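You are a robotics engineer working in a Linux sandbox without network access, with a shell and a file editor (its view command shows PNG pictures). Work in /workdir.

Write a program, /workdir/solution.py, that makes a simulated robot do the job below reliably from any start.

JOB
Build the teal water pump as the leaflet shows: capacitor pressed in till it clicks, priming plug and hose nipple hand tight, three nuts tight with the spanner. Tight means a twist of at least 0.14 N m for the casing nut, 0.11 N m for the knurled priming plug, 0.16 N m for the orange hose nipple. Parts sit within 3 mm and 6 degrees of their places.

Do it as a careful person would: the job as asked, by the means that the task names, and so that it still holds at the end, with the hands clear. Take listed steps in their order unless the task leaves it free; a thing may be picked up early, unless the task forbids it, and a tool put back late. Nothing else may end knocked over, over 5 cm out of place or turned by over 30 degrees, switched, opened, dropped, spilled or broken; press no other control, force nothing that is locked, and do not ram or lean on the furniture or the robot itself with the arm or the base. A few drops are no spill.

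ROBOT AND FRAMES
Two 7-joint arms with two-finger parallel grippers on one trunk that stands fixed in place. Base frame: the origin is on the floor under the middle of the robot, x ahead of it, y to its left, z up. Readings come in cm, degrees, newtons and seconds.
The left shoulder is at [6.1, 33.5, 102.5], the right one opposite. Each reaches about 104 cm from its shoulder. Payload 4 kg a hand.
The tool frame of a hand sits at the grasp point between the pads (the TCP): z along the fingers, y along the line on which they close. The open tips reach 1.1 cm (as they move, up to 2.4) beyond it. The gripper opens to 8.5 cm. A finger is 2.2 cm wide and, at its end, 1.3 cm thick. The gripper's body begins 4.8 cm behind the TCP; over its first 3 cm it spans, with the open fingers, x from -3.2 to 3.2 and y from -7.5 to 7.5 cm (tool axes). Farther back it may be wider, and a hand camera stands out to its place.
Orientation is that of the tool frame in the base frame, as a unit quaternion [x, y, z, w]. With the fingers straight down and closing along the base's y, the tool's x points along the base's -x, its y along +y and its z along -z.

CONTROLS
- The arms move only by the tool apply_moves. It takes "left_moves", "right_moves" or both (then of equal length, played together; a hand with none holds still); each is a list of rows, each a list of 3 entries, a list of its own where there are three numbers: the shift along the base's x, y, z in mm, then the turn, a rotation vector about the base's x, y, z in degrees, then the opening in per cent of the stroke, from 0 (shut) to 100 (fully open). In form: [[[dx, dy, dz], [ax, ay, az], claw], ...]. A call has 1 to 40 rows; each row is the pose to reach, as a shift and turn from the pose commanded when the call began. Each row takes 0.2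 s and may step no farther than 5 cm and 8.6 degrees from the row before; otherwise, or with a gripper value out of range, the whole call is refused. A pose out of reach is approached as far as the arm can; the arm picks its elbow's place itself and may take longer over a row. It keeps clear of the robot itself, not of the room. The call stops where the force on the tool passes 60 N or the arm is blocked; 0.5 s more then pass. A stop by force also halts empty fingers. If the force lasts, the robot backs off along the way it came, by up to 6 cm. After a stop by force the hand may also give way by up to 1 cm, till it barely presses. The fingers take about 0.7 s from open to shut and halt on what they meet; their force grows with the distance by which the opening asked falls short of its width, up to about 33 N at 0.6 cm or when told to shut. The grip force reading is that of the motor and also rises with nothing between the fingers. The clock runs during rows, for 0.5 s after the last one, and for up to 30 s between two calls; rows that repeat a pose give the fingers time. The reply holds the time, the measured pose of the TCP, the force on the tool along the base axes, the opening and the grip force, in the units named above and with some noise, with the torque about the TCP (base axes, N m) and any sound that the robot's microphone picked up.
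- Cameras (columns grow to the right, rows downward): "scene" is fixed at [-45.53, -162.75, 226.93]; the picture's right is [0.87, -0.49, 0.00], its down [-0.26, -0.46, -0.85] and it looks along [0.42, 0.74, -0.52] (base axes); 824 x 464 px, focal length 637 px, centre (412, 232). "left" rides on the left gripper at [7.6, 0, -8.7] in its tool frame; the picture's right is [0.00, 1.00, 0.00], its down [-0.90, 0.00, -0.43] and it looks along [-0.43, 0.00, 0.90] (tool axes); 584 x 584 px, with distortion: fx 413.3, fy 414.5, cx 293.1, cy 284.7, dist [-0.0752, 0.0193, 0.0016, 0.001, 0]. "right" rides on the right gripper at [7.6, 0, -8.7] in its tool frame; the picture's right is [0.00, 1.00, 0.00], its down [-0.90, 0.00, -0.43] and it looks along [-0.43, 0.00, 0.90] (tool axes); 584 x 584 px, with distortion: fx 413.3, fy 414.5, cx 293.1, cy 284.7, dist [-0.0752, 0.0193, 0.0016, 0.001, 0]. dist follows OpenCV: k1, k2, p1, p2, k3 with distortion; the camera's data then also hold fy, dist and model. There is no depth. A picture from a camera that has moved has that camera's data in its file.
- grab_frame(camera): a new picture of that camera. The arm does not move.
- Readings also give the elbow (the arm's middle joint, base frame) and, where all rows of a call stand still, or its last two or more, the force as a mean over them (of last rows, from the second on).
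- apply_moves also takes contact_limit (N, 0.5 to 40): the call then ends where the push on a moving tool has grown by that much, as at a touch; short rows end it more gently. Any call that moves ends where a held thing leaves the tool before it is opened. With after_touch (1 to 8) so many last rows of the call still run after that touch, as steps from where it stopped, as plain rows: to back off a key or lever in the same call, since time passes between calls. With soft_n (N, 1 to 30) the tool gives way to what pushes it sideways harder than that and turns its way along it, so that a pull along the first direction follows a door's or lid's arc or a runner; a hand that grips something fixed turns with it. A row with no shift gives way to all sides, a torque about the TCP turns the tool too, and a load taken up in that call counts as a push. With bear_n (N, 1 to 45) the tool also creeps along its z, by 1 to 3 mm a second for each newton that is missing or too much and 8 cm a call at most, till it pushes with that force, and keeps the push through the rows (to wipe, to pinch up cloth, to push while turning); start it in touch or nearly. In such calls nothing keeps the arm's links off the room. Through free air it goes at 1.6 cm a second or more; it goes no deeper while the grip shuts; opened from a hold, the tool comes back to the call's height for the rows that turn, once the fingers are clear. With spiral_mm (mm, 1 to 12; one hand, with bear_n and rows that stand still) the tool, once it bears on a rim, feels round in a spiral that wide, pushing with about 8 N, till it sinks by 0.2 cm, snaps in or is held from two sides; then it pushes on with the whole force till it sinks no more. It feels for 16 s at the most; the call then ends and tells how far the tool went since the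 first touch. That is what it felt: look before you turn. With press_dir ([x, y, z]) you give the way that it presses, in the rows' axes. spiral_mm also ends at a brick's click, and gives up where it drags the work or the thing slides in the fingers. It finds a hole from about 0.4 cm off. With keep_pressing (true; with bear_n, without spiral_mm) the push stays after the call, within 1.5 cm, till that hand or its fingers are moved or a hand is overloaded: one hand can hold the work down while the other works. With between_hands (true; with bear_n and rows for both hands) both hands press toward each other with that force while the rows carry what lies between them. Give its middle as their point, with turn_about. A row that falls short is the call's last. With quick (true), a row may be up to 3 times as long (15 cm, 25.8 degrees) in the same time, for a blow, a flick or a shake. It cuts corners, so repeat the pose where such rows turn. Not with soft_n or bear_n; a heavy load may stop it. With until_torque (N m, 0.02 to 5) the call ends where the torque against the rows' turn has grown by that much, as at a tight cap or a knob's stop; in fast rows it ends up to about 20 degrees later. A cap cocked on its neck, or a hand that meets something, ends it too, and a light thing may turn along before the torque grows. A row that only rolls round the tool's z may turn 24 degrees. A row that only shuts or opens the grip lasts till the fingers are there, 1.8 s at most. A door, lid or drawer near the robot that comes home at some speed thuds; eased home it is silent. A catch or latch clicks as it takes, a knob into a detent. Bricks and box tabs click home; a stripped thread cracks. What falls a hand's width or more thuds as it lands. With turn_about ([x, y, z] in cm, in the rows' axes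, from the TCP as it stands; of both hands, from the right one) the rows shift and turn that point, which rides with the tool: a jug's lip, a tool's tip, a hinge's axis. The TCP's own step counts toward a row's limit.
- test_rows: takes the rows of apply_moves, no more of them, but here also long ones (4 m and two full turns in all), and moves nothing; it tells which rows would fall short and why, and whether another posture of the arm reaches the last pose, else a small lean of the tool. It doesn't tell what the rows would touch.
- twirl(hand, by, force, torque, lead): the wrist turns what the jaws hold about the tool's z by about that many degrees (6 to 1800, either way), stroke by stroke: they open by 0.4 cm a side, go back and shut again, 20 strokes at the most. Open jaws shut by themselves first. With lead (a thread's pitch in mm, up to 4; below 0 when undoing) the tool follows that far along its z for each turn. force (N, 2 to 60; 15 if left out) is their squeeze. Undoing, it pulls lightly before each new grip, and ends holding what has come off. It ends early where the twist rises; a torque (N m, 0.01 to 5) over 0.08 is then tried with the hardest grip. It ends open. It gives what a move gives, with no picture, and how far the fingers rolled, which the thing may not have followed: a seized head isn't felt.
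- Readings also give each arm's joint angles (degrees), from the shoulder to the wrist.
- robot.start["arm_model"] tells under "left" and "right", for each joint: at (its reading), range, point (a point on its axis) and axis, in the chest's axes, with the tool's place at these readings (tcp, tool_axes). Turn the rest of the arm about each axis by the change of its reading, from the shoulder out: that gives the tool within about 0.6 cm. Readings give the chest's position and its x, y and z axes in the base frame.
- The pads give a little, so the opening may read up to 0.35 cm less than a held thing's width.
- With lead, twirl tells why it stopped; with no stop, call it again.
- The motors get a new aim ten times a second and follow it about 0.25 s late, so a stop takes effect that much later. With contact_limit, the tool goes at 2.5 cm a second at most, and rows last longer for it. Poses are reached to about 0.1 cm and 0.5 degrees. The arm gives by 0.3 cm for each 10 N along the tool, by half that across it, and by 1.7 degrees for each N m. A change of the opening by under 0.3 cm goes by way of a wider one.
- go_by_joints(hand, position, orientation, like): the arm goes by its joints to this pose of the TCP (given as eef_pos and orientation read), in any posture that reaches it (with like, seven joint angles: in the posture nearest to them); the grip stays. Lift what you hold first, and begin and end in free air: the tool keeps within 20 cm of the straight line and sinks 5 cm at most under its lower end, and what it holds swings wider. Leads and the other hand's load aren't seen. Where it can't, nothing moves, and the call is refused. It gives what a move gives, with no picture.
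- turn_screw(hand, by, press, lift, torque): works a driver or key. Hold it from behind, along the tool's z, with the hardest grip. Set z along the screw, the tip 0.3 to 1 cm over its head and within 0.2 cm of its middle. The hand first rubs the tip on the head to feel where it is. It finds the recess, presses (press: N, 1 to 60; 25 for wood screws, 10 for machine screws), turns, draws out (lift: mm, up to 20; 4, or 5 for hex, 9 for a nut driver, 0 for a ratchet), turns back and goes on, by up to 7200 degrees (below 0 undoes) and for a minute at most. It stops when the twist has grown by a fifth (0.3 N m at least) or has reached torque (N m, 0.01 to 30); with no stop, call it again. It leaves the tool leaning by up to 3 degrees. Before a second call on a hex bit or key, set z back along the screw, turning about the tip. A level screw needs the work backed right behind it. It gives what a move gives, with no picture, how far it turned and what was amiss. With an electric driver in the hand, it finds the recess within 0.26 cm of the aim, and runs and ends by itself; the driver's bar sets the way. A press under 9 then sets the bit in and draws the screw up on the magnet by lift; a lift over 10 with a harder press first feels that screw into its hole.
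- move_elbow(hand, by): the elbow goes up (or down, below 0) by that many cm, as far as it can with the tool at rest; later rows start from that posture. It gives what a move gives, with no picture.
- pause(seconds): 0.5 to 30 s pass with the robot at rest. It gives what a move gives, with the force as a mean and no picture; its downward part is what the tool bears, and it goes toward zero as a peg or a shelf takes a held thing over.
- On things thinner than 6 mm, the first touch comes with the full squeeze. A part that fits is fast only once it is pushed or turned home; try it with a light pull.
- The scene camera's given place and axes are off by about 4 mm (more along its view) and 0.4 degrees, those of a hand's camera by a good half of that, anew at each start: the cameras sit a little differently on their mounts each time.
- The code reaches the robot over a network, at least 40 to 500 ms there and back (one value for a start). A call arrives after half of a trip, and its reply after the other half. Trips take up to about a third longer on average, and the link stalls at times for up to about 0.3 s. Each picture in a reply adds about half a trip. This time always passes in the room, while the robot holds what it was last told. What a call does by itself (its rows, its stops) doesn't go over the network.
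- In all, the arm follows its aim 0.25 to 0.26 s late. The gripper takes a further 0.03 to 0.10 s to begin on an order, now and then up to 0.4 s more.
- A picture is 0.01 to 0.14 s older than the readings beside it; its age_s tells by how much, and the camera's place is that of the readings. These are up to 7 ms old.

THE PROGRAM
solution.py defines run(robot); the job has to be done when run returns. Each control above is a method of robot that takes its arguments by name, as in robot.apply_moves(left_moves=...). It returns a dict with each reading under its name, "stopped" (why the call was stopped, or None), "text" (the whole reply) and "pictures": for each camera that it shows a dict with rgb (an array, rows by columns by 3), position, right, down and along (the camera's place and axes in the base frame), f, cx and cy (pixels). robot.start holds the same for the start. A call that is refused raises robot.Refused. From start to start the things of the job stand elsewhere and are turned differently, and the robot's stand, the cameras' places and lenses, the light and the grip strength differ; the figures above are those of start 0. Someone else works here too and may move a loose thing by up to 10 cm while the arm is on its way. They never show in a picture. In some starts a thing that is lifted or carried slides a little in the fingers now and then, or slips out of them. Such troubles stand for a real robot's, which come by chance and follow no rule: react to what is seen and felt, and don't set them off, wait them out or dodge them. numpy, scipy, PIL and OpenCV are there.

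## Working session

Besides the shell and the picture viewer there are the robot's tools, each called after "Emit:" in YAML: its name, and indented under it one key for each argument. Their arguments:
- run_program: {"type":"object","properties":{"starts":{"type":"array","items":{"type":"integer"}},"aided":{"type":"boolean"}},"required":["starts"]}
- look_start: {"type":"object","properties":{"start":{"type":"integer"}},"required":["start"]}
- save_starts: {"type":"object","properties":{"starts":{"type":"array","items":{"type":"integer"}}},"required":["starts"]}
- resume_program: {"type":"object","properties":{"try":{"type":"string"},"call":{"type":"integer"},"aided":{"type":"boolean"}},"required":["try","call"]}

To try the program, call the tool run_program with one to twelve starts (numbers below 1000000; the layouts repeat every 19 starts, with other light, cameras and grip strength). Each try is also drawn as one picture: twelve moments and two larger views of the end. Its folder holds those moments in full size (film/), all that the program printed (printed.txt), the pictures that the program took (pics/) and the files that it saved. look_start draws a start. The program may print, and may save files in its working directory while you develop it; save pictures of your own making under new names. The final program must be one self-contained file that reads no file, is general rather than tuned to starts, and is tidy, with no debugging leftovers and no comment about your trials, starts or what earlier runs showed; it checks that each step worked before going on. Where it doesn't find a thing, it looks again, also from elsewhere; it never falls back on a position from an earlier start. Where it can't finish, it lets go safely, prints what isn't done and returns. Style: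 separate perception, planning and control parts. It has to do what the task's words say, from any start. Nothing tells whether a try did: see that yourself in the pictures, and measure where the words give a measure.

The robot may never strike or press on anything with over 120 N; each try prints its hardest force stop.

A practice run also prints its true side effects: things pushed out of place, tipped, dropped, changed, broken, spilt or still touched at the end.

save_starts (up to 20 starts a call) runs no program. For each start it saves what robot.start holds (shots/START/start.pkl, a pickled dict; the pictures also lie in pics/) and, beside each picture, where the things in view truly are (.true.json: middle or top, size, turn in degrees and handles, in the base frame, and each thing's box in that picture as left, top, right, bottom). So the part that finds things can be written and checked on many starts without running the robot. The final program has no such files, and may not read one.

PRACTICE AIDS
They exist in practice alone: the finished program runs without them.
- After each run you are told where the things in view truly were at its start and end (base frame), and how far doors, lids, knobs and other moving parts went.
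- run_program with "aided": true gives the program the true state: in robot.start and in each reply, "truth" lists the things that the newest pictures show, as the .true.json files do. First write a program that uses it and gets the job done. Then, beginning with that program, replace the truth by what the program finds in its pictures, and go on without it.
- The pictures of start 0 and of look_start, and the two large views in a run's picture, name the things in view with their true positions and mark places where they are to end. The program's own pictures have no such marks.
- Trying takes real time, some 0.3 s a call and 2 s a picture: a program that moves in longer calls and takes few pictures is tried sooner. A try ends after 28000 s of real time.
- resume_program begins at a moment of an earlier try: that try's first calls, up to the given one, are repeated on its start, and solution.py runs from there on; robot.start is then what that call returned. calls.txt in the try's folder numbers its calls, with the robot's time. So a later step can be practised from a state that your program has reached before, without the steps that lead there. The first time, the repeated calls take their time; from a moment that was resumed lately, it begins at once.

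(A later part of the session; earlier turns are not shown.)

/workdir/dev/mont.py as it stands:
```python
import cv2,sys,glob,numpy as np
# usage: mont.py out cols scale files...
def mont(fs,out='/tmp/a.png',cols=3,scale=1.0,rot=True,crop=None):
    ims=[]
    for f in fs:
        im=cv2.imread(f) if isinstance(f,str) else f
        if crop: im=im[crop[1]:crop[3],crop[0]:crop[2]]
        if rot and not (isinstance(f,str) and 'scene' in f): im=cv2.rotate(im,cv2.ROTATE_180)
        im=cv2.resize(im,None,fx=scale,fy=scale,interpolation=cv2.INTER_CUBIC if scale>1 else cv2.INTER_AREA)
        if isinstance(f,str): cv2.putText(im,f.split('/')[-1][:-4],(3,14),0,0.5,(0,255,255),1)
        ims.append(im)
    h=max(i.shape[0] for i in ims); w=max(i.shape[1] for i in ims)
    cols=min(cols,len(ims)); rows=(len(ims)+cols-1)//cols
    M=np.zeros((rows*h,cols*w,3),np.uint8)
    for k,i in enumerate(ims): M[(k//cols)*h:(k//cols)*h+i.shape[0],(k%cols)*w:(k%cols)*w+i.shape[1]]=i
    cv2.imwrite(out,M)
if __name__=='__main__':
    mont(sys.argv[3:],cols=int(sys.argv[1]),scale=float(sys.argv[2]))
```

```bash
cd /workdir && sed -n 700,975p dev/src/60_job.py
```

```text
    def fit_nut(self, angle):
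        """Sets a nut on a stud and runs it down with the fingers to just over the casing."""
        arm, thing = self.arm, self.thing(NUT)
        self.tow(SCREWING_PLACE)
        if self.lost_at_pump(thing) and self.nut_shows(angle):
            turn_so_far = self.threads[angle].turn if angle in self.threads else 0.0
            self.threads[angle] = Thread(self.stud(angle), yaw_of(self.pump) + angle, turn_so_far)
        else:
            if not self.carried:
                self.fetch(thing, NUT_GRIP)
            self.set_on(NUT_SEATS[angle], angle + yaw_of(arm.pose @ thing.held) - yaw_of(arm.pose))
            self.threads[angle] = Thread(np.r_[(arm.pose @ thing.held)[:2, 3], self.bench], yaw_of(self.pump) + angle)
            self.part_with()
        self.headroom = 0.0
        self.turn_nut(self.threads[angle], NUT_RUN)
        self.things.remove(thing)

    def snug_nuts(self):
        """Turns the nuts down in turn, a little at a time, so that the casing doesn't tip."""
        self.overview()
        for angle, thread in self.threads.items():
            if gap(frame(thread.axis), frame(self.stud(angle))) > 0.2:
                thread.axis, thread.outward = self.stud(angle), yaw_of(self.pump) + angle
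        for more, thread in itertools.product(NUT_ROUNDS, self.threads.values()):
            if not thread.firm and thread.turn < NUT_RUN + more:
                self.turn_nut(thread, NUT_RUN + more)
        if not all(thread.firm for thread in self.threads.values()):
            for thread in self.threads.values():
                thread.turn -= NUT_ROUNDS[-1] * (not thread.firm)
            raise Failed("a nut doesn't take the thread")

    def reach_round(self, start, opening, ahead=()):
        """Brings the open fingers round a part that is on its thread."""
        arm = self.arm
        arm.grip(opening)
        if np.linalg.norm((start - arm.pose)[:3, 3]) > 2.0:
            arm.travel(raised(start, 2.0), self.clear(), [start, *ahead])
        if arm.move(start, pace=0.3, contact_limit=6) and np.linalg.norm((start - arm.pose)[:3, 3]) > 0.3:
            raise Failed("the fingers met something beside it")

    def turn_nut(self, thread, goal):
        """Turns a nut with the fingers until it is firm or has gone so far in all; near its seat it feels its way."""
        arm, start, axis = self.arm, thread.hand(), thread.axis
        self.reach_round(thread.hand(thread.phase), NUT_LOOSE, [start, thread.hand(NUT_STROKE)])
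        arm.move(thread.hand(thread.phase))
        arm.grip(NUT_SHUT)
        twists = [0.0]
        while thread.turn < goal and not thread.firm:
            if arm.pose[2, 3] > start[2, 3] + 0.14:
                arm.grip(NUT_LOOSE)
                arm.settle(raised(thread.hand(thread.phase), -0.03), 0.05, 2)
                arm.grip(NUT_SHUT)
            if abs(arm.width - 1.35) > 0.3:
                raise Failed("it is not between the fingers")
            if thread.turn < NUT_RUN - 7 * NUT_STROKE:
                strokes = 1 if thread.phase else 4
                if arm.follow((nut_stroke(start, axis, thread.phase) + nut_regrip(start, axis)) * strokes, quick=True):
                    raise Failed("the fingers met something beside the nut")
                thread.turn += strokes * NUT_STROKE - thread.phase
                continue
            near = NUT_RUN <= thread.turn < NUT_RUN + NUT_ROUNDS[-2] or twists[-1] > 0.05
            end = min(thread.phase + (5.0 if near else 30.0), thread.phase + goal - thread.turn, NUT_STROKE)
            stroke = nut_stroke(start, axis, thread.phase, end, 1 + int((end - thread.phase) / 7.6))
            arm.follow(stroke + stroke[-1:] * 2)
            thread.turn += end - thread.phase
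            twists.append(arm.twist(axis))
            thread.firm = min(twists[-2:]) > 0.05 and sum(twists[-2:]) > NUT_FIRM * 2
            if end == NUT_STROKE and thread.turn < goal and not thread.firm:
                arm.follow(nut_regrip(start, axis), quick=True)
        arm.grip(NUT_LOOSE)
        self.withdraw()

    def aim_ring(self, angle, first):
        """Brings the spanner's ring square over a nut, as early in the sweep as the nut's corners allow."""
        arm, thing = self.arm, self.carried
        for count in range(7):
            view = arm.look()
            if count == 0:
                self.check_hold(view)
                if self.spanner_askew():
                    raise Failed("the spanner has shifted in the fingers")
            sight = sight_ring(view, arm.pose @ thing.held, self.stud(angle, STUD_TOP))
            if sight is None:
                self.find_pump()
                raise Failed("the stud doesn't show through the ring")
            spanner, stud, corner = sight
            thing.held = inverse(view.tool) @ spanner
            self.pump = shifted(self.pump, stud - self.stud(angle, STUD_TOP))
            limit = first + np.copysign(1.5, wrap(yaw_of(spanner) - first + 30))
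            askew = wrap(limit - (limit - corner) % 60 - yaw_of(spanner))
            miss = (stud - spanner[:3, 3]) * [1, 1, 0]
            if np.linalg.norm(miss) < 0.04 + 0.015 * count and abs(askew) < 1.5 + 0.3 * count:
                return
            arm.orbit(spanner[:3, 3], askew)
            arm.step(0.8 * miss, hold=3)

    def spanner_askew(self):
        return abs(self.carried.held[2, 0]) > 0.06

    def ring_on(self, angle, first):
        """Lowers the spanner's ring round a nut; where it lands on top, it feels for the way on."""
        arm = self.arm
        for _ in range(3):
            self.aim_ring(angle, first)
            free, self.ringed = arm.force[2], self.stud(angle)
            arm.step(-UP * (self.foot_height() - 14.4), pace=0.2, hold=3)
            for radius in (0.14, 0.22, 0.0):
                if self.sink_ring(free):
                    return
                if radius:
                    arm.follow(wiggle(raised(arm.aim, 0.02), self.stud(angle), radius), contact_limit=3)
                    arm.wait()
            self.ring_off()
        raise Failed("the ring doesn't go on")

    def sink_ring(self, free):
        """Lowers the ring until it bears on something; tells whether it is round the nut by then."""
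        arm = self.arm
        for _ in range(14):
            aside = arm.sidestep()
            if self.foot_height() < NUT_FOOT + 0.2 or (arm.force[2] - free > 1.3 and not aside.any()):
                break
            arm.step(aside - UP * 0.13 * (arm.force[2] - free < 1.3), hold=3)
        return self.foot_height() < NUT_FOOT + 0.4

    def ring_off(self):
        """Lifts the ring off its nut with a light pull, and rocks it loose where it binds."""
        arm, centre = self.arm, self.ringed
        for count, force in enumerate((2.5, 2.5, 3.0, 3.5, 4.0, 5.0, 6.0, 7.0)):
            arm.relax(centre)
            rise = STUD_TOP + 0.3 - self.foot_height()
            if not arm.follow(rocking(arm.aim, centre, rise, 1.5 * bool(count)), contact_limit=force):
                self.ringed = None
                return
            arm.step(-UP * 0.1, hold=3)
        raise Failed("the ring sticks on the nut")

    def pull(self, centre, last):
        """Turns the spanner in small steps; tells whether the nut holds the twist."""
        arm, twist = self.arm, 0.0
        while twist < NUT_TWIST and wrap(yaw_of(arm.aim @ self.carried.held) - last) > 0:
            step = 3.0 if twist < 0.09 else 1.5
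            arm.orbit(centre, -step, hold=3)
            self.spanner_turn += step
            twist = arm.twist(centre)
            if twist > NUT_TWIST:
                arm.wait()
                twist = (twist + arm.twist(centre)) / 2
        arm.orbit(centre, 0.8 + 8 * max(twist, 0.0), hold=3)
        return twist >= NUT_TWIST

    def tighten(self, angle):
        """Turns a nut with the spanner until it is tight, and notes how far it turned."""
        arm, thing = self.arm, self.thing(SPANNER)
        self.tow(SCREWING_PLACE)
        if self.carried and self.spanner_askew():
            self.put_back()
        if not self.carried:
            self.fetch(thing, SPANNER_GRIP)
        first, last = spanner_sweep(arm.kinematics, self.pump, angle)
        hovers = [self.holding(upright(self.stud(angle, STUD_TOP + 0.3), a)) for a in (first - 30, first, last)]
        arm.travel(hovers[0], self.clear(), hovers[1:])
        for _ in range(10):
            self.ring_on(angle, first)
            tight = self.pull(self.stud(angle), last)
            self.ring_off()
            if tight:
                self.withdraw()
                self.spanner_turns.append(self.spanner_turn)
                self.spanner_turn = 0.0
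                return
        raise Failed("it doesn't get tight")

    def go_over_nuts(self):
        """Goes on round the nuts until the other two have stayed tight since the last one was drawn down."""
        turns = self.spanner_turns
        while len(turns) < 5 or (max(turns[-2:]) > SPANNER_PLAY and len(turns) < 12):
            self.tighten(STUD_ANGLES[len(turns) % 3])

    def stow_spanner(self):
        if not self.carried and self.thing(SPANNER).pose is None:
            self.fetch(self.thing(SPANNER), SPANNER_GRIP)
        if self.carried:
            self.put_back()

    # ---------------------------------------------------------------- fittings

    def start_thread(self, seat):
        """Sets a fitting into its port, gives it its first turn and tries it with a light pull; gives its foot."""
        arm = self.arm
        self.set_on(seat)
        foot = (arm.pose @ self.carried.held)[:3, 3]
        sink = 0.06 + FITTING_LEAD * FIRST_TURN / 360
        arm.follow([(raised(turned(arm.aim, -FIRST_TURN * share, foot), -sink * share), 0.0)
                    for share in np.linspace(0, 1, 23)[1:]])
        for _ in range(6):
            arm.step(UP * 0.1, hold=3)
            if arm.force[2] < -2.5:
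                arm.step(-UP * 0.1)
                self.part_with()
                self.threaded = True
                arm.grip(seat.grip.width + 1.0)
                arm.orbit(foot, FIRST_TURN)
                return foot
        raise Failed("it doesn't take the thread")

    def screw_in(self, seat):
        """Sets a fitting into its port and turns it hand tight."""
        arm, thing = self.arm, self.thing(seat.part)
        self.tow(SCREWING_PLACE)
        if self.threaded:
            self.overview()
            foot = place(self.pump, seat.foot + UP * 0.25)
        else:
            if not self.carried:
                self.fetch(thing, seat.grip)
            foot = self.start_thread(seat)
        self.height = max(self.height, seat.entry + seat.part.height)
        self.reach_round(seat.grip.pose(foot, 0.0), seat.grip.width + 1.0)
        stops = 0
        for _ in range(5):
            arm.call("twirl", hand="left", by=1440, force=15, torque=seat.twist, lead=10 * FITTING_LEAD)
            arm.opening = arm.width
            if arm.width < seat.grip.width / 2:
                self.threaded = False
                raise Failed("it has come out of its port")
            stops = stops + 1 if "rose to the torque" in arm.reply["text"] else 0
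            if stops == 2:
                break
        else:
            raise Failed("it doesn't get tight")
        self.withdraw()
        if not self.seen_in(seat):
            raise Failed("it is not seen in its place")
        self.threaded = False
        self.fitted(seat)

    # ---------------------------------------------------------------- the whole

    def steps(self):
        yield "finding the parts", self.survey
        for seat in STACK_SEATS:
            yield f"fitting the {seat.part.name}", self.stack, seat, STACKING_PLACE
        yield "fitting the casing", self.stack, CASING_SEAT, SCREWING_PLACE
        for number, angle in enumerate(STUD_ANGLES, 1):
            yield f"running down nut {number}", self.fit_nut, angle
        yield "turning the nuts finger tight", self.snug_nuts
        for number, angle in enumerate(STUD_ANGLES, 1):
            yield f"tightening nut {number}", self.tighten, angle
        yield "going over the nuts again", self.go_over_nuts
        yield "putting the spanner back", self.stow_spanner
        for seat in (PLUG_SEAT, NIPPLE_SEAT):
            yield f"screwing in the {seat.part.name}", self.screw_in, seat

    def park(self):
        """Sets down what is still held and takes the hand well clear."""
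        self.withdraw()
        if self.carried:
            self.put_back()
        self.arm.travel(frame(PARKING_PLACE + UP * self.bench, hand_axes(0)), self.clear())


def run(robot):
    job = Job(robot)
    steps = list(job.steps())
    try:
        while steps:
            job.attempt(*steps[0])
            del steps[0]
        print("The pump is built.")
    except Exception as trouble:
        print(f"Stopped ({trouble}). Not done: " + "; ".join(label for label, *_ in steps))
    try:
        job.attempt("taking the hand away", job.park, tries=3)
    except GaveUp:
        print("The hand could not be taken away.")
```

```bash
cd /workdir && cat dev/src/30_percept.py
```

```text
# ======================================================================================
# Perception
# ======================================================================================

def edge_field(image):
    """Edges as ridges of height about 1, their direction doubled so that polarity drops out."""
    smooth = cv2.GaussianBlur(image, (0, 0), 0.7)
    gx, gy = (cv2.Sobel(smooth, cv2.CV_32F, *order, scale=1 / 8) for order in ((1, 0), (0, 1)))
    xx, yy, xy = (gx * gx).sum(2), (gy * gy).sum(2), (gx * gy).sum(2)
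    peak = cv2.GaussianBlur(cv2.dilate(xx + yy, np.ones((3, 3))), (0, 0), 1.0)
    return np.dstack([xx - yy, 2 * xy]) / (peak + 30.0)[..., None]


def sample(image, pixels):
    grid = np.clip(pixels, -9, 9999).astype(np.float32).reshape(-1, pixels.shape[-2], 2)
    return cv2.remap(image, grid, None, cv2.INTER_LINEAR).reshape(*pixels.shape[:-1], -1)


class View:
    """A picture of the hand camera with the camera's place."""

    def __init__(self, picture, tool, width, mount):
        self.rgb = self.layers = picture["rgb"]
        self.matrix = np.array([[picture["f"], 0, picture["cx"]],
                                [0, picture.get("fy", picture["f"]), picture["cy"]], [0, 0, 1.0]])
        self.dist = np.array(picture.get("dist", np.zeros(5)), float)
        axes = np.array([picture["right"], picture["down"], picture["along"]]).T
        self.given = frame(picture["position"], Rotation.from_matrix(axes).as_matrix())
        self.tool, self.width = tool, width
        self.correct(mount)
        self.fields = {}
        self.white = self.cast()

    def correct(self, mount):
        self.pose = self.given @ mount
        self.eye = self.pose[:3, 3]
        self.clear = self.clear_of_fingers()

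    def clear_of_fingers(self):
        mask = np.ones(self.rgb.shape[:2], np.float32)
        for box in finger_boxes(self.width):
            self.paint(mask, place(self.tool, box_points(box)), 0)
        mask[-42:] = 0
        return mask

    def paint(self, mask, points, value):
        cv2.fillConvexPoly(mask, cv2.convexHull(self.project(points).round().astype(np.int32)), value)

    def masked(self, points, clear):
        """The same view with the patch round some points hidden or uncovered."""
        view = copy.copy(self)
        view.clear, view.fields = self.clear.copy(), {}
        view.paint(view.clear, points, float(clear))
        return view

    def tinted(self):
        """The same view with edges that go by colour rather than by brightness."""
        view = copy.copy(self)
        r, g, b = cv2.split(cv2.GaussianBlur(self.rgb.astype(np.float32), (0, 0), 0.6) + 12)
        view.layers, view.fields = np.dstack([0.3 * g, 150 * np.log(r / g), 150 * np.log(g / b)]), {}
        return view

    def cast(self):
        """The picture's colour cast, from the grey fingers."""
        fingers = self.rgb[cv2.erode(1 - self.clear, np.ones((15, 15))) > 0][::7].astype(float) + 1
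        return np.median(fingers / fingers[:, 1:2], axis=0)

    def project(self, points):
        local = (points - self.eye) @ self.pose[:3, :3]
        depth = np.maximum(local[..., 2], 0.5)
        x, y = np.clip(local[..., 0] / depth, -1.5, 1.5), np.clip(local[..., 1] / depth, -1.5, 1.5)
        k1, k2, p1, p2, k3 = self.dist
        r2 = x * x + y * y
        gain = 1 + r2 * (k1 + r2 * (k2 + r2 * k3))
        u = x * gain + 2 * p1 * x * y + p2 * (r2 + 2 * x * x)
        v = y * gain + p1 * (r2 + 2 * y * y) + 2 * p2 * x * y
        return np.stack([u * self.matrix[0, 0] + self.matrix[0, 2],
                         v * self.matrix[1, 1] + self.matrix[1, 2]], -1)

    def rays(self, pixels):
        """Directions of pixels in the camera's axes."""
        flat = cv2.undistortPoints(np.reshape(pixels, (-1, 1, 2)).astype(float), self.matrix, self.dist)
        return np.c_[flat[:, 0], np.ones(len(flat))]

    def pixels_per_cm(self, point):
        return self.matrix[0, 0] / np.linalg.norm(point - self.eye)

    def edges(self, blur=0):
        """The edge field, blurred by so many pixels, and the finger mask as a third layer."""
        if blur not in self.fields:
            if blur:
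                edges = cv2.GaussianBlur(self.edges()[..., :2], (0, 0), blur) * np.hypot(1, blur * 0.8)
            else:
                edges = edge_field(self.layers.astype(np.float32)) * self.clear[..., None]
            self.fields[blur] = np.dstack([edges, self.clear]).astype(np.float32)
        return self.fields[blur]

    def plan(self, xs, ys, z):
        """The picture as seen on a level plane, with its mask; rows go with x, columns with y."""
        grid = np.stack(np.broadcast_arrays(xs[:, None], ys[None, :], z), -1)
        pixels = self.project(grid)
        return sample(self.rgb, pixels).astype(np.float32), sample(self.clear, pixels)[..., 0]


def calibrate(views):
    """The camera's true place on its mount, from features that several views share."""
    sift = cv2.SIFT_create(contrastThreshold=0.015, enable_precise_upscale=True)
    features = []
    for view in views:
        grey = cv2.cvtColor(view.rgb, cv2.COLOR_RGB2GRAY)
        mask = cv2.erode(view.clear, np.ones((15, 15))).astype(np.uint8)
        points, descriptors = sift.detectAndCompute(grey, mask)
        features.append((view.rays([p.pt for p in points]), descriptors))
    pairs = []
    for (i, (rays_i, desc_i)), (j, (rays_j, desc_j)) in itertools.combinations(enumerate(features), 2):
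        for best, second in cv2.BFMatcher().knnMatch(desc_i, desc_j, k=2):
            if best.distance < 0.75 * second.distance:
                pairs.append((i, j, rays_i[best.queryIdx], rays_j[best.trainIdx]))
    if len(pairs) < 100:
        raise Failed("too few features to calibrate the hand camera")
    first, second, rays_a, rays_b = (np.array(column) for column in zip(*pairs))
    given = np.array([view.given for view in views])

    def mount_of(x):
        return frame(x[:3], Rotation.from_rotvec(x[3:], degrees=True).as_matrix())

    def misses(x):
        poses = given @ mount_of(x)
        a = np.einsum("nij,nj->ni", poses[first, :3, :3], rays_a)
        b = np.einsum("nij,nj->ni", poses[second, :3, :3], rays_b)
        base = poses[second, :3, 3] - poses[first, :3, 3]
        spread = np.sqrt((np.cross(base, a) ** 2).sum(1) + (np.cross(base, b) ** 2).sum(1))
        return np.r_[views[0].matrix[0, 0] * (np.cross(a, b) * base).sum(1) / spread, x]

    x = np.zeros(6)
    for scale in (3.0, 1.0, 0.4):
        x = least_squares(misses, x, loss="cauchy", f_scale=scale).x
    return mount_of(x)


def agreement(views, outline, poses, blur=0.0):
    """How well the outline lies on the pictures' edges at each pose: about 0 to 1."""
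    poses = np.reshape(poses, (-1, 4, 4))
    total, weight = np.zeros(len(poses)), np.zeros(len(poses))
    for view in views:
        points, tangents = outline.seen_from(place(inverse(poses[0]), view.eye))
        axes = poses[:, :3, :3].transpose(0, 2, 1)
        world = points @ axes + poses[:, None, :3, 3]
        pixels = view.project(world)
        along = view.project(world + 0.01 * tangents @ axes) - pixels
        u, v = along[..., 0], along[..., 1]
        level = min(6, int(round(blur * view.pixels_per_cm(poses[0, :3, 3]))))
        found = sample(view.edges(level), pixels)
        match = (found[..., 0] * (v * v - u * u) - found[..., 1] * 2 * u * v) / (u * u + v * v + 1e-12)
        total += match.mean(1)
        weight += found[..., 2].mean(1)
    return total / np.maximum(weight, 0.6)


def refine(views, outline, pose, spread, pull=0.0, axes=np.eye(3)):
    """Fits an outline near a pose.

    spread: how far it may be off along and about the axes, six numbers.
    pull: how strongly the fit is drawn back to the given pose.
    """
    rng = np.random.default_rng(0)
    spread = np.array(spread, float)
    centre = place(pose, outline.seen_from(UP + 99)[0].mean(0))
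    free = spread > 0
    mean, scatter = np.zeros(free.sum()), np.eye(free.sum()) * 0.5
    count = 40 * free.sum()

    def poses_of(steps):
        full = np.zeros((len(steps), 6))
        full[:, free] = steps * spread[free]
        rotations = Rotation.from_rotvec(full[:, 3:] @ axes.T, degrees=True).as_matrix()
        poses = np.tile(np.eye(4), (len(steps), 1, 1))
        poses[:, :3, :3] = rotations @ pose[:3, :3]
        poses[:, :3, 3] = centre + rotations @ (pose[:3, 3] - centre) + full[:, :3] @ axes.T
        return poses

    for blur in (0.3, 0.2, 0.12, 0.06, 0.04, 0.0, 0.0, 0.0, 0.0, 0.0):
        steps = mean + rng.standard_normal((count, len(mean))) @ scatter.T
        steps[0] = mean
        scores = agreement(views, outline, poses_of(steps), blur * min(0.6, spread[:3].max()))
        scores -= pull * (steps ** 2).sum(1)
        elite = steps[np.argsort(-scores)[:count // 8]]
        mean = elite.mean(0)
        scatter = np.linalg.cholesky(0.85 * np.atleast_2d(np.cov(elite.T)) + 0.15 * scatter @ scatter.T)
    best = poses_of(mean[None])[0]
    return best, float(agreement(views, outline, best)[0])


def best_yaw(views, outline, pose, period, blur=0.1):
    options = [turned(pose, a, pose[:3, 3], pose[:3, 2]) for a in np.arange(-period / 2, period / 2, 1.0)]
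    return options[int(np.argmax(agreement(views, Outline(outline.points, outline.tangents), options, blur)))]


def colour_share(views, part, pose):
    """The share of the part's faces that show its colour; glare counts as half."""
    if not part.spots:
        return 1.0
    points = place(pose, np.vstack([ring(r, z).points for r, z in part.spots]))
    shares = []
    for view in views:
        pixels = view.project(points)
        seen = sample(view.clear, pixels)[:, 0] > 0.9
        if seen.sum() < 5:
            continue
        r, g, b = ((sample(view.rgb, pixels)[seen] + 1.0) / view.white).T
        level = np.median(view.rgb[:340:8, ::8])
        neutral = (r < 1.35 * b) & (g < 1.35 * r)
        tests = {"grey": neutral, "white": neutral & (g > 1.2 * level),
                 "black": (r < 1.5 * b) & (g < 1.4 * r) & (g < 1.1 * level),
                 "red": r > 1.3 * g, "teal": g > 1.3 * r, "brass": (g > 1.25 * b) & (r / g < 1.12 + 0.12 * g / b)}
        shares.append(np.maximum(tests[part.colour], 0.5 * (g > 235)).mean())
    return float(np.mean(shares)) if shares else 0.0


def circle_peaks(views, part, foot, area, count):
    """Places in an area (x from, x to, y from, y to) where the part's circles show."""
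    step = 0.1 if part.radius < 2.5 else 0.15
    pad = max(r for r, _ in part.circles) + 0.5
    xs, ys = (np.arange(low - pad, high + pad, step) for low, high in (area[:2], area[2:]))
    total, weight = np.zeros((2, len(xs), len(ys)), np.float32)
    for view in views:
        plans = {}
        for radius, z in part.circles:
            key = round(z / 0.3)
            if key not in plans:
                image, clear = view.plan(xs, ys, foot + z)
                clear = cv2.erode(clear, np.ones((5, 5)))
                plans[key] = edge_field(image) * clear[..., None], clear
            edges, clear = plans[key]
            half = int(radius / step) + 4
            row, column = np.mgrid[-half:half + 1, -half:half + 1] * step
            band = np.exp(-0.5 * ((np.hypot(row, column) - radius) / (0.7 * step)) ** 2)
            band /= band.sum()
            angle = 2 * np.arctan2(row, column)
            total += cv2.filter2D(edges[..., 0], -1, band * np.cos(angle))
            total += cv2.filter2D(edges[..., 1], -1, band * np.sin(angle))
            weight += cv2.filter2D(clear, -1, band)
    score = total / (weight + 0.5 * len(part.circles))
    inside = (((xs >= area[0]) & (xs <= area[1]))[:, None] & (ys >= area[2]) & (ys <= area[3]))
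    peaks = np.argwhere((score == maximum_filter(score, 7)) & inside)
    peaks = peaks[np.argsort(-score[tuple(peaks.T)])[:count]]
    return [np.array([xs[i], ys[j], foot]) for i, j in peaks]


def showing(views, point, count):
    """The views that show a point best."""
    seen = [view for view in views if sample(view.clear, view.project(point[None]))[0, 0] > 0.5]
    return sorted(seen, key=lambda view: -unit(view.eye - point)[2] * view.pixels_per_cm(point))[:count]


def detect(views, part, foot, area, taken=(), count=6, rise=0.0):
    """Upright poses of a part in an area with their scores, the best first.

    taken: (pose, radius) of places that belong to other things.
    rise: how far the height of its foot is in doubt.
    """
    found = []
    spots = [spot for spot in circle_peaks(views, part, foot, area, 8 * count)
             if all(gap(frame(spot), pose) > radius for pose, radius in taken)
             and colour_share(views, part, frame(spot)) > 0.3]
    for spot in spots[:count]:
        near = showing(views, spot + UP * part.circles[0][1], 4)
        if not near:
            continue
        pose = frame(spot)
        if part.period:
            pose = best_yaw(near, part.outline, pose, part.period)
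        spin = min(10.0, 12.0 / part.radius) if part.period else 0.0
        pose, score = refine(near, part.outline, pose, (0.2, 0.2, rise, 0, 0, spin))
        if all(gap(pose, other) > part.radius for other, _ in found):
            found.append((pose, score * min(1.0, 0.4 + colour_share(near, part, pose))))
    return sorted(found, key=lambda item: -item[1])


def around(pose, reach):
    return pose[0, 3] - reach, pose[0, 3] + reach, pose[1, 3] - reach, pose[1, 3] + reach


def in_hand(view, part, held):
    """The pose of a held part in the tool's frame, and its score; it may have slid between the pads."""
    expected, axes = view.tool @ held, view.tool[:3, :3]
    if part is ROTOR:
        view = view.masked(place(expected, ring(0.9, part.height).points), clear=True)
    spread = (0.15, 0.15, 0.12, 1, 1.5, 4.0 if part.period else 0.0)
    outline = part.outline + part.skirt
    pose, score = refine([view], outline, expected, spread, 0.01, axes)
    pads = place(view.tool, [0, 0, tip_reach(view.width) - 0.8])
    slides = np.array(list(itertools.product(np.arange(-0.3, 0.31, 0.1), np.arange(-0.6, 3.01, 0.1))))
    pitches = np.arange(-16, 17, 2.0)
    options = np.repeat([[turned(expected, pitch, pads, axes[:, 1]) for pitch in pitches]], len(slides), 0)
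    options[..., :3, 3] += (slides @ np.array([axes[:, 0], -UP]))[:, None]
    options, doubts = options.reshape(-1, 4, 4), np.tile(0.006 * np.abs(pitches), len(slides))
    for index in np.argsort(doubts - agreement([view], outline, options, 0.05))[:3]:
        slid, better = refine([view], outline, options[index], spread, 0.01, axes)
        if better - doubts[index] > score + 0.1:
            pose, score = slid, better - doubts[index] - 0.1
    return inverse(view.tool) @ pose, score


def without(view, bodies):
    """The view without what some things cover."""
    for points in bodies:
        view = view.masked(points, False)
    return view


def past(view, part, held):
    """The view without what a held part covers."""
    return view if part is GASKET else without(view, [place(view.tool @ held, part.body)])


def with_flat_found(view, pose):
    """The impeller's pose turned so that its model's flat lies where its bore is filled in."""
    patch = np.array([[x, y, 1.45] for x in (-0.2, 0, 0.2) for y in (-0.54, -0.6)])
    options = [turned(pose, a, pose[:3, 3]) for a in range(0, 360, 60)]
    light = [sample(view.rgb, view.project(place(option, patch)))[:, :2].mean() for option in options]
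    edge = agreement([view], path([(-0.4, -0.48, 1.42), (0.4, -0.48, 1.42)], 0.08), options, 0.03)
    return options[int(np.argmax(light / np.max(light) + edge))]


def shaft_flat(views, rotor):
    """The direction of the flat on the shaft's end."""
    fits = [refine(views, SHAFT_END, turned(rotor, a, rotor[:3, 3]), (0.15, 0.15, 0, 0, 0, 25))
            for a in range(0, 360, 40)]
    return yaw_of(max(fits, key=lambda fit: fit[1])[0])


def sight_ring(view, spanner, stud):
    """The spanner's pose, the end of the stud that shows through its ring, and the turn of the nut."""
    spanner = refine([view], SPANNER_RING, spanner, (0.15, 0.15, 0.1, 0, 0, 0), 0.01)[0]
    end, score = refine([view], STUD_END, frame(stud), (0.3, 0.3, 0, 0, 0, 0))
    if score > 0.45:
        stud = end[:3, 3]
    yaws = np.arange(0, 60, 2.0)
    nuts = [upright(stud - UP * (STUD_TOP - NUT_FOOT), yaw) for yaw in yaws]
    wave = np.mean(agreement([view], hexagon(1.3, 0.3), nuts, 0.02) * np.exp(6j * np.radians(yaws)))
    if score > 0.45 or abs(wave) > 0.03:
        return spanner, stud, float(np.angle(wave, deg=True) / 6)
    return None


# ------------------------------------------------------------------ things that have gone astray

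MAP_STEP = 0.15
MAP_XS, MAP_YS = np.arange(46.0, 91.0, MAP_STEP), np.arange(-10.0, 62.0, MAP_STEP)
MAP_LEVEL = 1.2             # over the bench
LEANING = 25.0              # a part that leans more than this has fallen over


def fallen(part, pose):
    return part.solid is not None and lean_of(pose) > (90.0 if part is SHIELD else LEANING)


def is_mat(image):
    return np.hypot((image[..., 0] / image[..., 1] - 0.9) / 0.06, (image[..., 2] / image[..., 1] - 0.98) / 0.1) < 1


def is_wood(image):
    return np.hypot(image[..., 0] / image[..., 1] - 1.28, image[..., 2] / image[..., 1] - 0.7) < 0.13


def bench_map(view, bench):
    """The bench as a view shows it, with the colour cast and the exposure taken out, and its mask."""
    image, clear = view.plan(MAP_XS, MAP_YS, bench + MAP_LEVEL)
    image = (cv2.GaussianBlur(image, (0, 0), 0.7) + 4) / view.white
    return (image / np.median(image[is_mat(image) & (clear > 0.9)])).astype(np.float32), clear > 0.9


def novelties(maps, earlier, part, bench, trail):
    """Points where something of a part's size has turned up on the bench, the plainest near its trail first."""
    def likelihood(item):
        return item[0] / (1 + (np.linalg.norm(trail - item[1][:2], axis=1).min(initial=40.0) / 10) ** 2)

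    found, near = [], np.ones((3, 3))
    size = min(part.radius, 2.5) / MAP_STEP
    for (now, clear), (was, _) in zip(maps, earlier):
        change = np.maximum(now - cv2.dilate(was, near), cv2.erode(was, near) - now).max(2)
        plain = is_mat(now) | is_wood(now) | (part.colour != "teal") & (now[..., 1] > 1.3 * now[..., 0])
        density = cv2.GaussianBlur(np.clip(4 * change - 0.3, 0, 1) * (clear & ~plain), (0, 0), 0.7 * size)
        peaks = np.argwhere((density == maximum_filter(density, int(3 * size))) & (density > 0.1))
        found += [(density[i, j], np.array([MAP_XS[i], MAP_YS[j], bench])) for i, j in peaks]
    return [point for _, point in sorted(found, key=likelihood, reverse=True)]


def tumbled(views, part, point):
    """The likeliest poses of a part that has fallen over near a point; the first view is from above."""
    def polish(pose):
        return refine(views, part.solid, pose, (0.15, 0.15, 0.15, 0.7 * angle, 0.7 * angle, 0), 0.002, pose[:3, :3])

    middle, reach = point + UP * max(part.solid.cylinders)[0], 1.2 + 0.25 * max(part.height, part.radius)
    steps = np.arange(-reach, reach, min(0.3, part.radius / 5))
    middles = middle + np.array(list(itertools.product(steps, steps, [0.0])))
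    angle = np.clip(60 / part.height, 4, 15)
    found = []
    for yaw, lean in [(0, 180), *itertools.product(np.arange(0, 360, angle), (65, 90, 115))]:
        rotation = turn(UP, yaw) @ turn([1, 0, 0], lean)
        poses = np.tile(frame(rotation=rotation), (len(middles), 1, 1))
        poses[:, :3, 3] = middles - rotation[:, 2] * part.height / 2
        scores = agreement(views[:1], part.solid, poses, min(0.12, part.radius / 12))
        found.append((scores.max(), poses[scores.argmax()]))
    sight = (views[0].eye - middle) / (views[0].eye - middle)[2]
    nudges = np.arange(-0.6, 0.61, 0.12)
    likely = [pose for _, pose in found[:1] + sorted(found[1:], key=lambda item: -item[0])[:10]]
    flat = [pose for _, pose in sorted(found, key=lambda item: -item[0]) if abs(pose[2, 2]) < 0.1][:3]
    fits = [refine(views, part.solid, pose, (0.3, 0.3, 0, 0, 0, angle)) for pose in flat]
    for pose in likely:
        centre = place(pose, UP * part.height / 2)
        for _ in range(2):
            options = [shifted(turned(pose, dip, centre, pose[:3, 0]), sight * rise)
                       for dip in np.arange(-12, 13, 3) for rise in np.arange(-2.6, 3.2, 0.2)]
            options = [p for p in options if place(p, part.solid.edges.points)[:, 2].min() > point[2] - 0.4] or [pose]
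            pose = options[agreement(views, part.solid, options, 0.07).argmax()]
            options = [pose @ frame(shift) for shift in itertools.product(nudges, nudges, nudges[3:-3:2])]
            pose = options[agreement(views, part.solid, options, 0.05).argmax()]
            centre = place(pose, UP * part.height / 2)
        fits.append(polish(pose))
    return fits + [polish(pose) for pose, _ in sorted(fits, key=lambda fit: -fit[1])[:3]]


def red_marks(views, pose):
    """How well the capacitor's red leads and letters show where a pose has them."""
    total = 0.0
    for view, (marks, toll) in itertools.product(views, ((CAPACITOR_LEADS, 0.04), (CAPACITOR_LETTERS, 0.0))):
        points = Solid(marks, CAPACITOR.solid.cylinders).seen_from(place(inverse(pose), view.eye))[0]
        if len(points):
            r, g, b = (sample(view.rgb, view.project(place(pose, points))) / view.white).T
            total += np.sum(((r > 1.25 * g) & (b > 0.85 * g)) - toll)
    return total


def propped(views, part, pose, leans):
    """The fit of a wide, flat part that may lean more or less than a pose; the first view is from above."""
    centre = place(pose, UP * part.circles[0][1])
    sight = (views[0].eye - centre) / (views[0].eye - centre)[2]
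    tipped = [turned(pose, lean, centre, polar(1, toward)) for lean in leans for toward in range(0, 360, 15)]
    options = [shifted(option, sight * rise) for option in tipped for rise in np.arange(-2.4, 2.5, 0.3)]
    pose = options[agreement(views, part.rings, options, 0.1).argmax()]
    pose = refine(views, part.rings, pose, (0.3, 0.3, 0.4, 5, 5, 0), 0.0, pose[:3, :3])[0]
    pose = best_yaw(views, part.outline, pose, part.period) if part.period else pose
    return refine(views, part.outline, pose, (0.15, 0.15, 0.2, 3, 3, 3 * bool(part.period)), 0.0, pose[:3, :3])


def aslant(views, part, point):
    """The fit of a wide, flat part that rests round a point at any lean; the first view is from above."""
    def openness(poses):
        """Seen edge on, its circles would fit any straight line."""
        return np.clip(5 * (unit(views[0].eye - poses[..., :3, 3]) * poses[..., :3, 2]).sum(-1) - 1.2, 0, 1)

    sparse, top = Outline(part.rings.points[::4], part.rings.tangents[::4]), UP * part.circles[0][1]
    steps = np.arange(-6.0, 6.1, 0.3)
    middles = point + top + np.array(list(itertools.product(steps, steps, (-1.0, 2.0))))
    poses, scores = [], []
    for lean, toward in itertools.product(range(5, 70, 10), range(0, 360, 15)):
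        options = np.tile(frame(rotation=turn(polar(1, toward), lean)), (len(middles), 1, 1))
        options[:, :3, 3] = middles - options[0, :3, :3] @ top
        fit = agreement(views[:1], sparse, options, 0.15) * openness(options)
        best = np.argsort(-fit)[:12]
        poses += list(options[best])
        scores += list(fit[best] * [0.3 + colour_share(views[:1], part, pose) for pose in options[best]])
    likely = []
    for pose in (poses[index] for index in np.argsort(scores)[::-1]):
        if len(likely) < 12 and all(gap(pose @ frame(top), other @ frame(top)) > 1.0 for other in likely):
            likely.append(pose)
    fits = [propped(views, part, pose, (4, 9)) for pose in likely]
    fits = [(pose, score * openness(pose) * (1 + lean_of(pose) / 250)) for pose, score in fits]
    return max(fits, key=lambda fit: fit[1])


def standing(views, part, point, taken):
    """The likeliest poses of a part that stands near a point, straight or a little tipped."""
    area = around(frame(point), 1.5 + part.extent)
    found = [fit for rise in (0, 1, 2) for fit in detect(views, part, point[2] + rise, area, taken, 2, 0.6)]
    fits = []
    for pose, _ in sorted(found, key=lambda fit: -fit[1])[:2]:
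        straight, tipped = (refine(views, part.outline, pose, (0.3, 0.3, 0.4, lean, lean, 4 * bool(part.period)), 0.002)
                            for lean in (0, 10))
        if part in (SHIELD, UNDERSIDE, CASING):
            tipped = max(tipped, propped(views, part, pose, range(6, 37, 6)), key=lambda fit: fit[1])
        fits.append(tipped if tipped[1] > straight[1] + 0.04 * (part.radius < 3) else straight)
    return fits


def study(views, part, point, taken, steep=False):
    """The pose of a part that has come to rest near a point, whichever way up, and its score.

    steep: whether there is something high for it to lean on.
    """
    def merit(fit):
        edges = sum(len(part.solid.seen_from(place(inverse(fit[0]), view.eye))[0]) for view in views)
        return agreement(views, part.solid, fit[0])[0] * edges ** 0.25 * (0.3 + colour_share(views, part, fit[0]))

    if part is PLUG:
        views = [view.tinted() for view in views]
    fits, tumbles = standing(views, part, point, taken), part.solid and part is not SHIELD
    if part is SHIELD:
        fits += [(part.upended(pose), score) for pose, score in standing(views, UNDERSIDE, point, taken)]
    if steep and part.wide and all(score < part.sure for _, score in fits):
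        fits.append(aslant(views, part, point))
        if part is SHIELD and fits[-1][1] < part.sure:
            pose, score = aslant(views, UNDERSIDE, point)
            fits.append((part.upended(pose), score))
    if tumbles:
        fits = [(pose, score) for pose, score in fits if pose[2, 3] > point[2] - 0.3]
        trust = 0.55 if part is NUT else 1.0        # any straight edge looks much like a nut on its side
        fits += [(pose, trust * score) for pose, score in tumbled(views, part, point)
                 if lean_of(pose) > LEANING
                 and all(gap(pose @ frame(UP * part.height / 2), other) > radius for other, radius in taken)]
    if not fits:
        return None, 0.0
    pose, score = max(fits, key=merit if tumbles else lambda fit: fit[1])
    score *= min(1.0, 0.5 + colour_share(views, part, pose))
    if part is CAPACITOR:
        pose = max(pose, part.upended(pose), key=lambda option: red_marks(views, option))
    elif part.solid and part.solid.reversible and lean_of(pose) > 90:
        pose = part.upended(pose)
    if np.radians(lean_of(pose)) * part.extent < 0.13:
        pose = upright(pose[:3, 3], yaw_of(pose))
    return pose, score
```

```bash
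cd /workdir && cat dev/pt.py dev/sl.sh dev/sh.py dev/ed.py; nproc; uptime
```

```text
# load the program's modules for offline use
import glob,sys,pickle,time
sys.path.insert(0,'/workdir/dev')
from mont import mont
from sh import load
exec(''.join(open(f).read() for f in sorted(glob.glob('/workdir/dev/src/*.py'))))
def mkview(p,mount=None):
    mount=p.get('mount',np.eye(4)) if mount is None else mount
    v=View(p,frame(p['tcp'],Rotation.from_quat(p['quat']).as_matrix()),p['width'],mount); v.tag=p.get('tag'); v.truth=p.get('truth'); return v
def overlay(v,items,scale=2,crop=None,mask=False):
    im=cv2.cvtColor(v.rgb,cv2.COLOR_RGB2BGR).copy()
    if mask: im[cv2.morphologyEx(v.clear,cv2.MORPH_GRADIENT,np.ones((2,2)))>0]=(255,0,255)
    im=cv2.resize(im,None,fx=scale,fy=scale,interpolation=cv2.INTER_CUBIC); allp=[]
    for o,pose in items:
        P,_=o.seen_from(place(inverse(pose),v.eye)); uv=(v.project(place(pose,P))+.5)*scale-.5; allp.append(uv)
        for u in uv: cv2.circle(im,tuple(np.round(u*4).astype(int)),4,(0,255,0),-1,cv2.LINE_AA,2)
    if crop:
        c=(np.vstack(allp).min(0)+np.vstack(allp).max(0))/2; im=cv2.getRectSubPix(im,(crop,crop),(float(int(c[0])),float(int(c[1]))))
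    return im
def fmt(p): return f"({p[0,3]:.2f},{p[1,3]:.2f},{p[2,3]:.2f}) yaw {yaw_of(p):.1f} lean {lean_of(p):.1f}"
NAMES={'teal pump housing':HOUSING,'pump rotor':ROTOR,'pump bearing':BEARING,'end shield':SHIELD,'red gasket':GASKET,'shaft seal':SEAL,'brass impeller':IMPELLER,'teal pump casing':CASING,'pump capacitor':CAPACITOR,'casing nut':NUT,'knurled priming plug':PLUG,'orange hose nipple':NIPPLE,'spanner':SPANNER}
OFF={'teal pump housing':(1.5,0),'end shield':(-0.95,0),'teal pump casing':(-0.8,0.95)}
def true_poses(v):
    out=[]
    for t in v.truth or []:
        p=NAMES.get(t['name'])
        if p is None or t.get('tilt',0)>4: continue
        yaw=t.get('yaw',-90)+90; c=np.array(t['centre'],float); o=OFF.get(t['name'],(0,0))
        if p is SPANNER: yaw-=90; o=(-7.65,0)
        out.append((p,upright(c+turn(UP,yaw)@[*o,0]-UP*(t['centre'][2]-t['foot_top_z'][0]),yaw)))
    return out
#!/bin/bash
# sl.sh RUN from-regex before after : compact slice of a log
f=/workdir/runs/$1/log.txt; n=$(grep -n -m${5:-1} -E "$2" $f | tail -1 | cut -d: -f1)
sed -n "$((n-$3)),$((n+$4))p" $f | grep -vE "sight_ring refine|picture [0-9]+ $" | sed -E "s/ apply / /; s/ +t[0-9]+\.[0-9] / /; s/ g[0-9.]+ e[0-9]+//; s/F\[[^]]*\]M/M/; s/contact_limit/cl/; s/stopped in row/row/; s/\(left hand\)//; s/the commanded pose is now the measured one/CMD=MEAS/; s/the commanded pose now lies on the row.s line/CMD=LINE/" | cut -c1-${W:-170} | awk '/foot_height|  twist/{printf " %s%s",substr($1,1,1),$2; next}{printf "\n%s",$0}'; echo
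import pickle,sys,cv2,numpy as np,glob
sys.path.insert(0,'/workdir/dev')
from mont import mont
def load(run,fn='shots.pkl'):
    f=open(sorted(glob.glob(f'/workdir/runs/{run}') or glob.glob(f'/workdir/runs/{run}_*'))[0]+'/'+fn,'rb'); S=[]
    while True:
        try: o=pickle.load(f)
        except Exception: break
        S+= o if isinstance(o,list) else [o]
    for p in S:
        if 'png' in p: p['rgb']=cv2.imdecode(p['png'],1)
    return S
if __name__=='__main__':
    S=load(sys.argv[1]); cols=int(sys.argv[2]); sc=float(sys.argv[3])
    idx=[int(i) for i in sys.argv[4].split(',')] if len(sys.argv)>4 else range(len(S))
    crop=[int(i) for i in sys.argv[5].split(',')] if len(sys.argv)>5 else None
    ims=[]
    for i in idx:
        im=cv2.cvtColor(S[i]['rgb'],cv2.COLOR_RGB2BGR).copy()
        if crop: im=im[crop[1]:crop[3],crop[0]:crop[2]].copy()
        cv2.putText(im,f"{i} {S[i]['tag']}",(3,14),0,0.5,(0,255,255),1); ims.append(im)
    mont(ims,cols=cols,scale=sc,rot=False)
H='dev/src/10_head.py'; M='dev/src/20_parts.py'; V='dev/src/30_percept.py'; P='dev/src/40_plan.py'; A='dev/src/50_arm.py'; J='dev/src/60_job.py'
def sub(fn,a,b,n=1):
    s=open(fn).read(); assert s.count(a)>=1,(fn,a)
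    if n: assert s.count(a)==n,(fn,a,s.count(a))
    open(fn,'w').write(s.replace(a,b))
def block(fn,start,end,new):
    """replace from the line holding start up to (not including) end"""
    s=open(fn).read(); assert s.count(start)==1,(start,s.count(start)); i=s.index(start); j=s.index(end,i+len(start)) if end else len(s)
    open(fn,'w').write(s[:i]+new+s[j:])
2
 03:22:35 up 10:49,  0 users,  load average: 0.25, 0.07, 0.06
```

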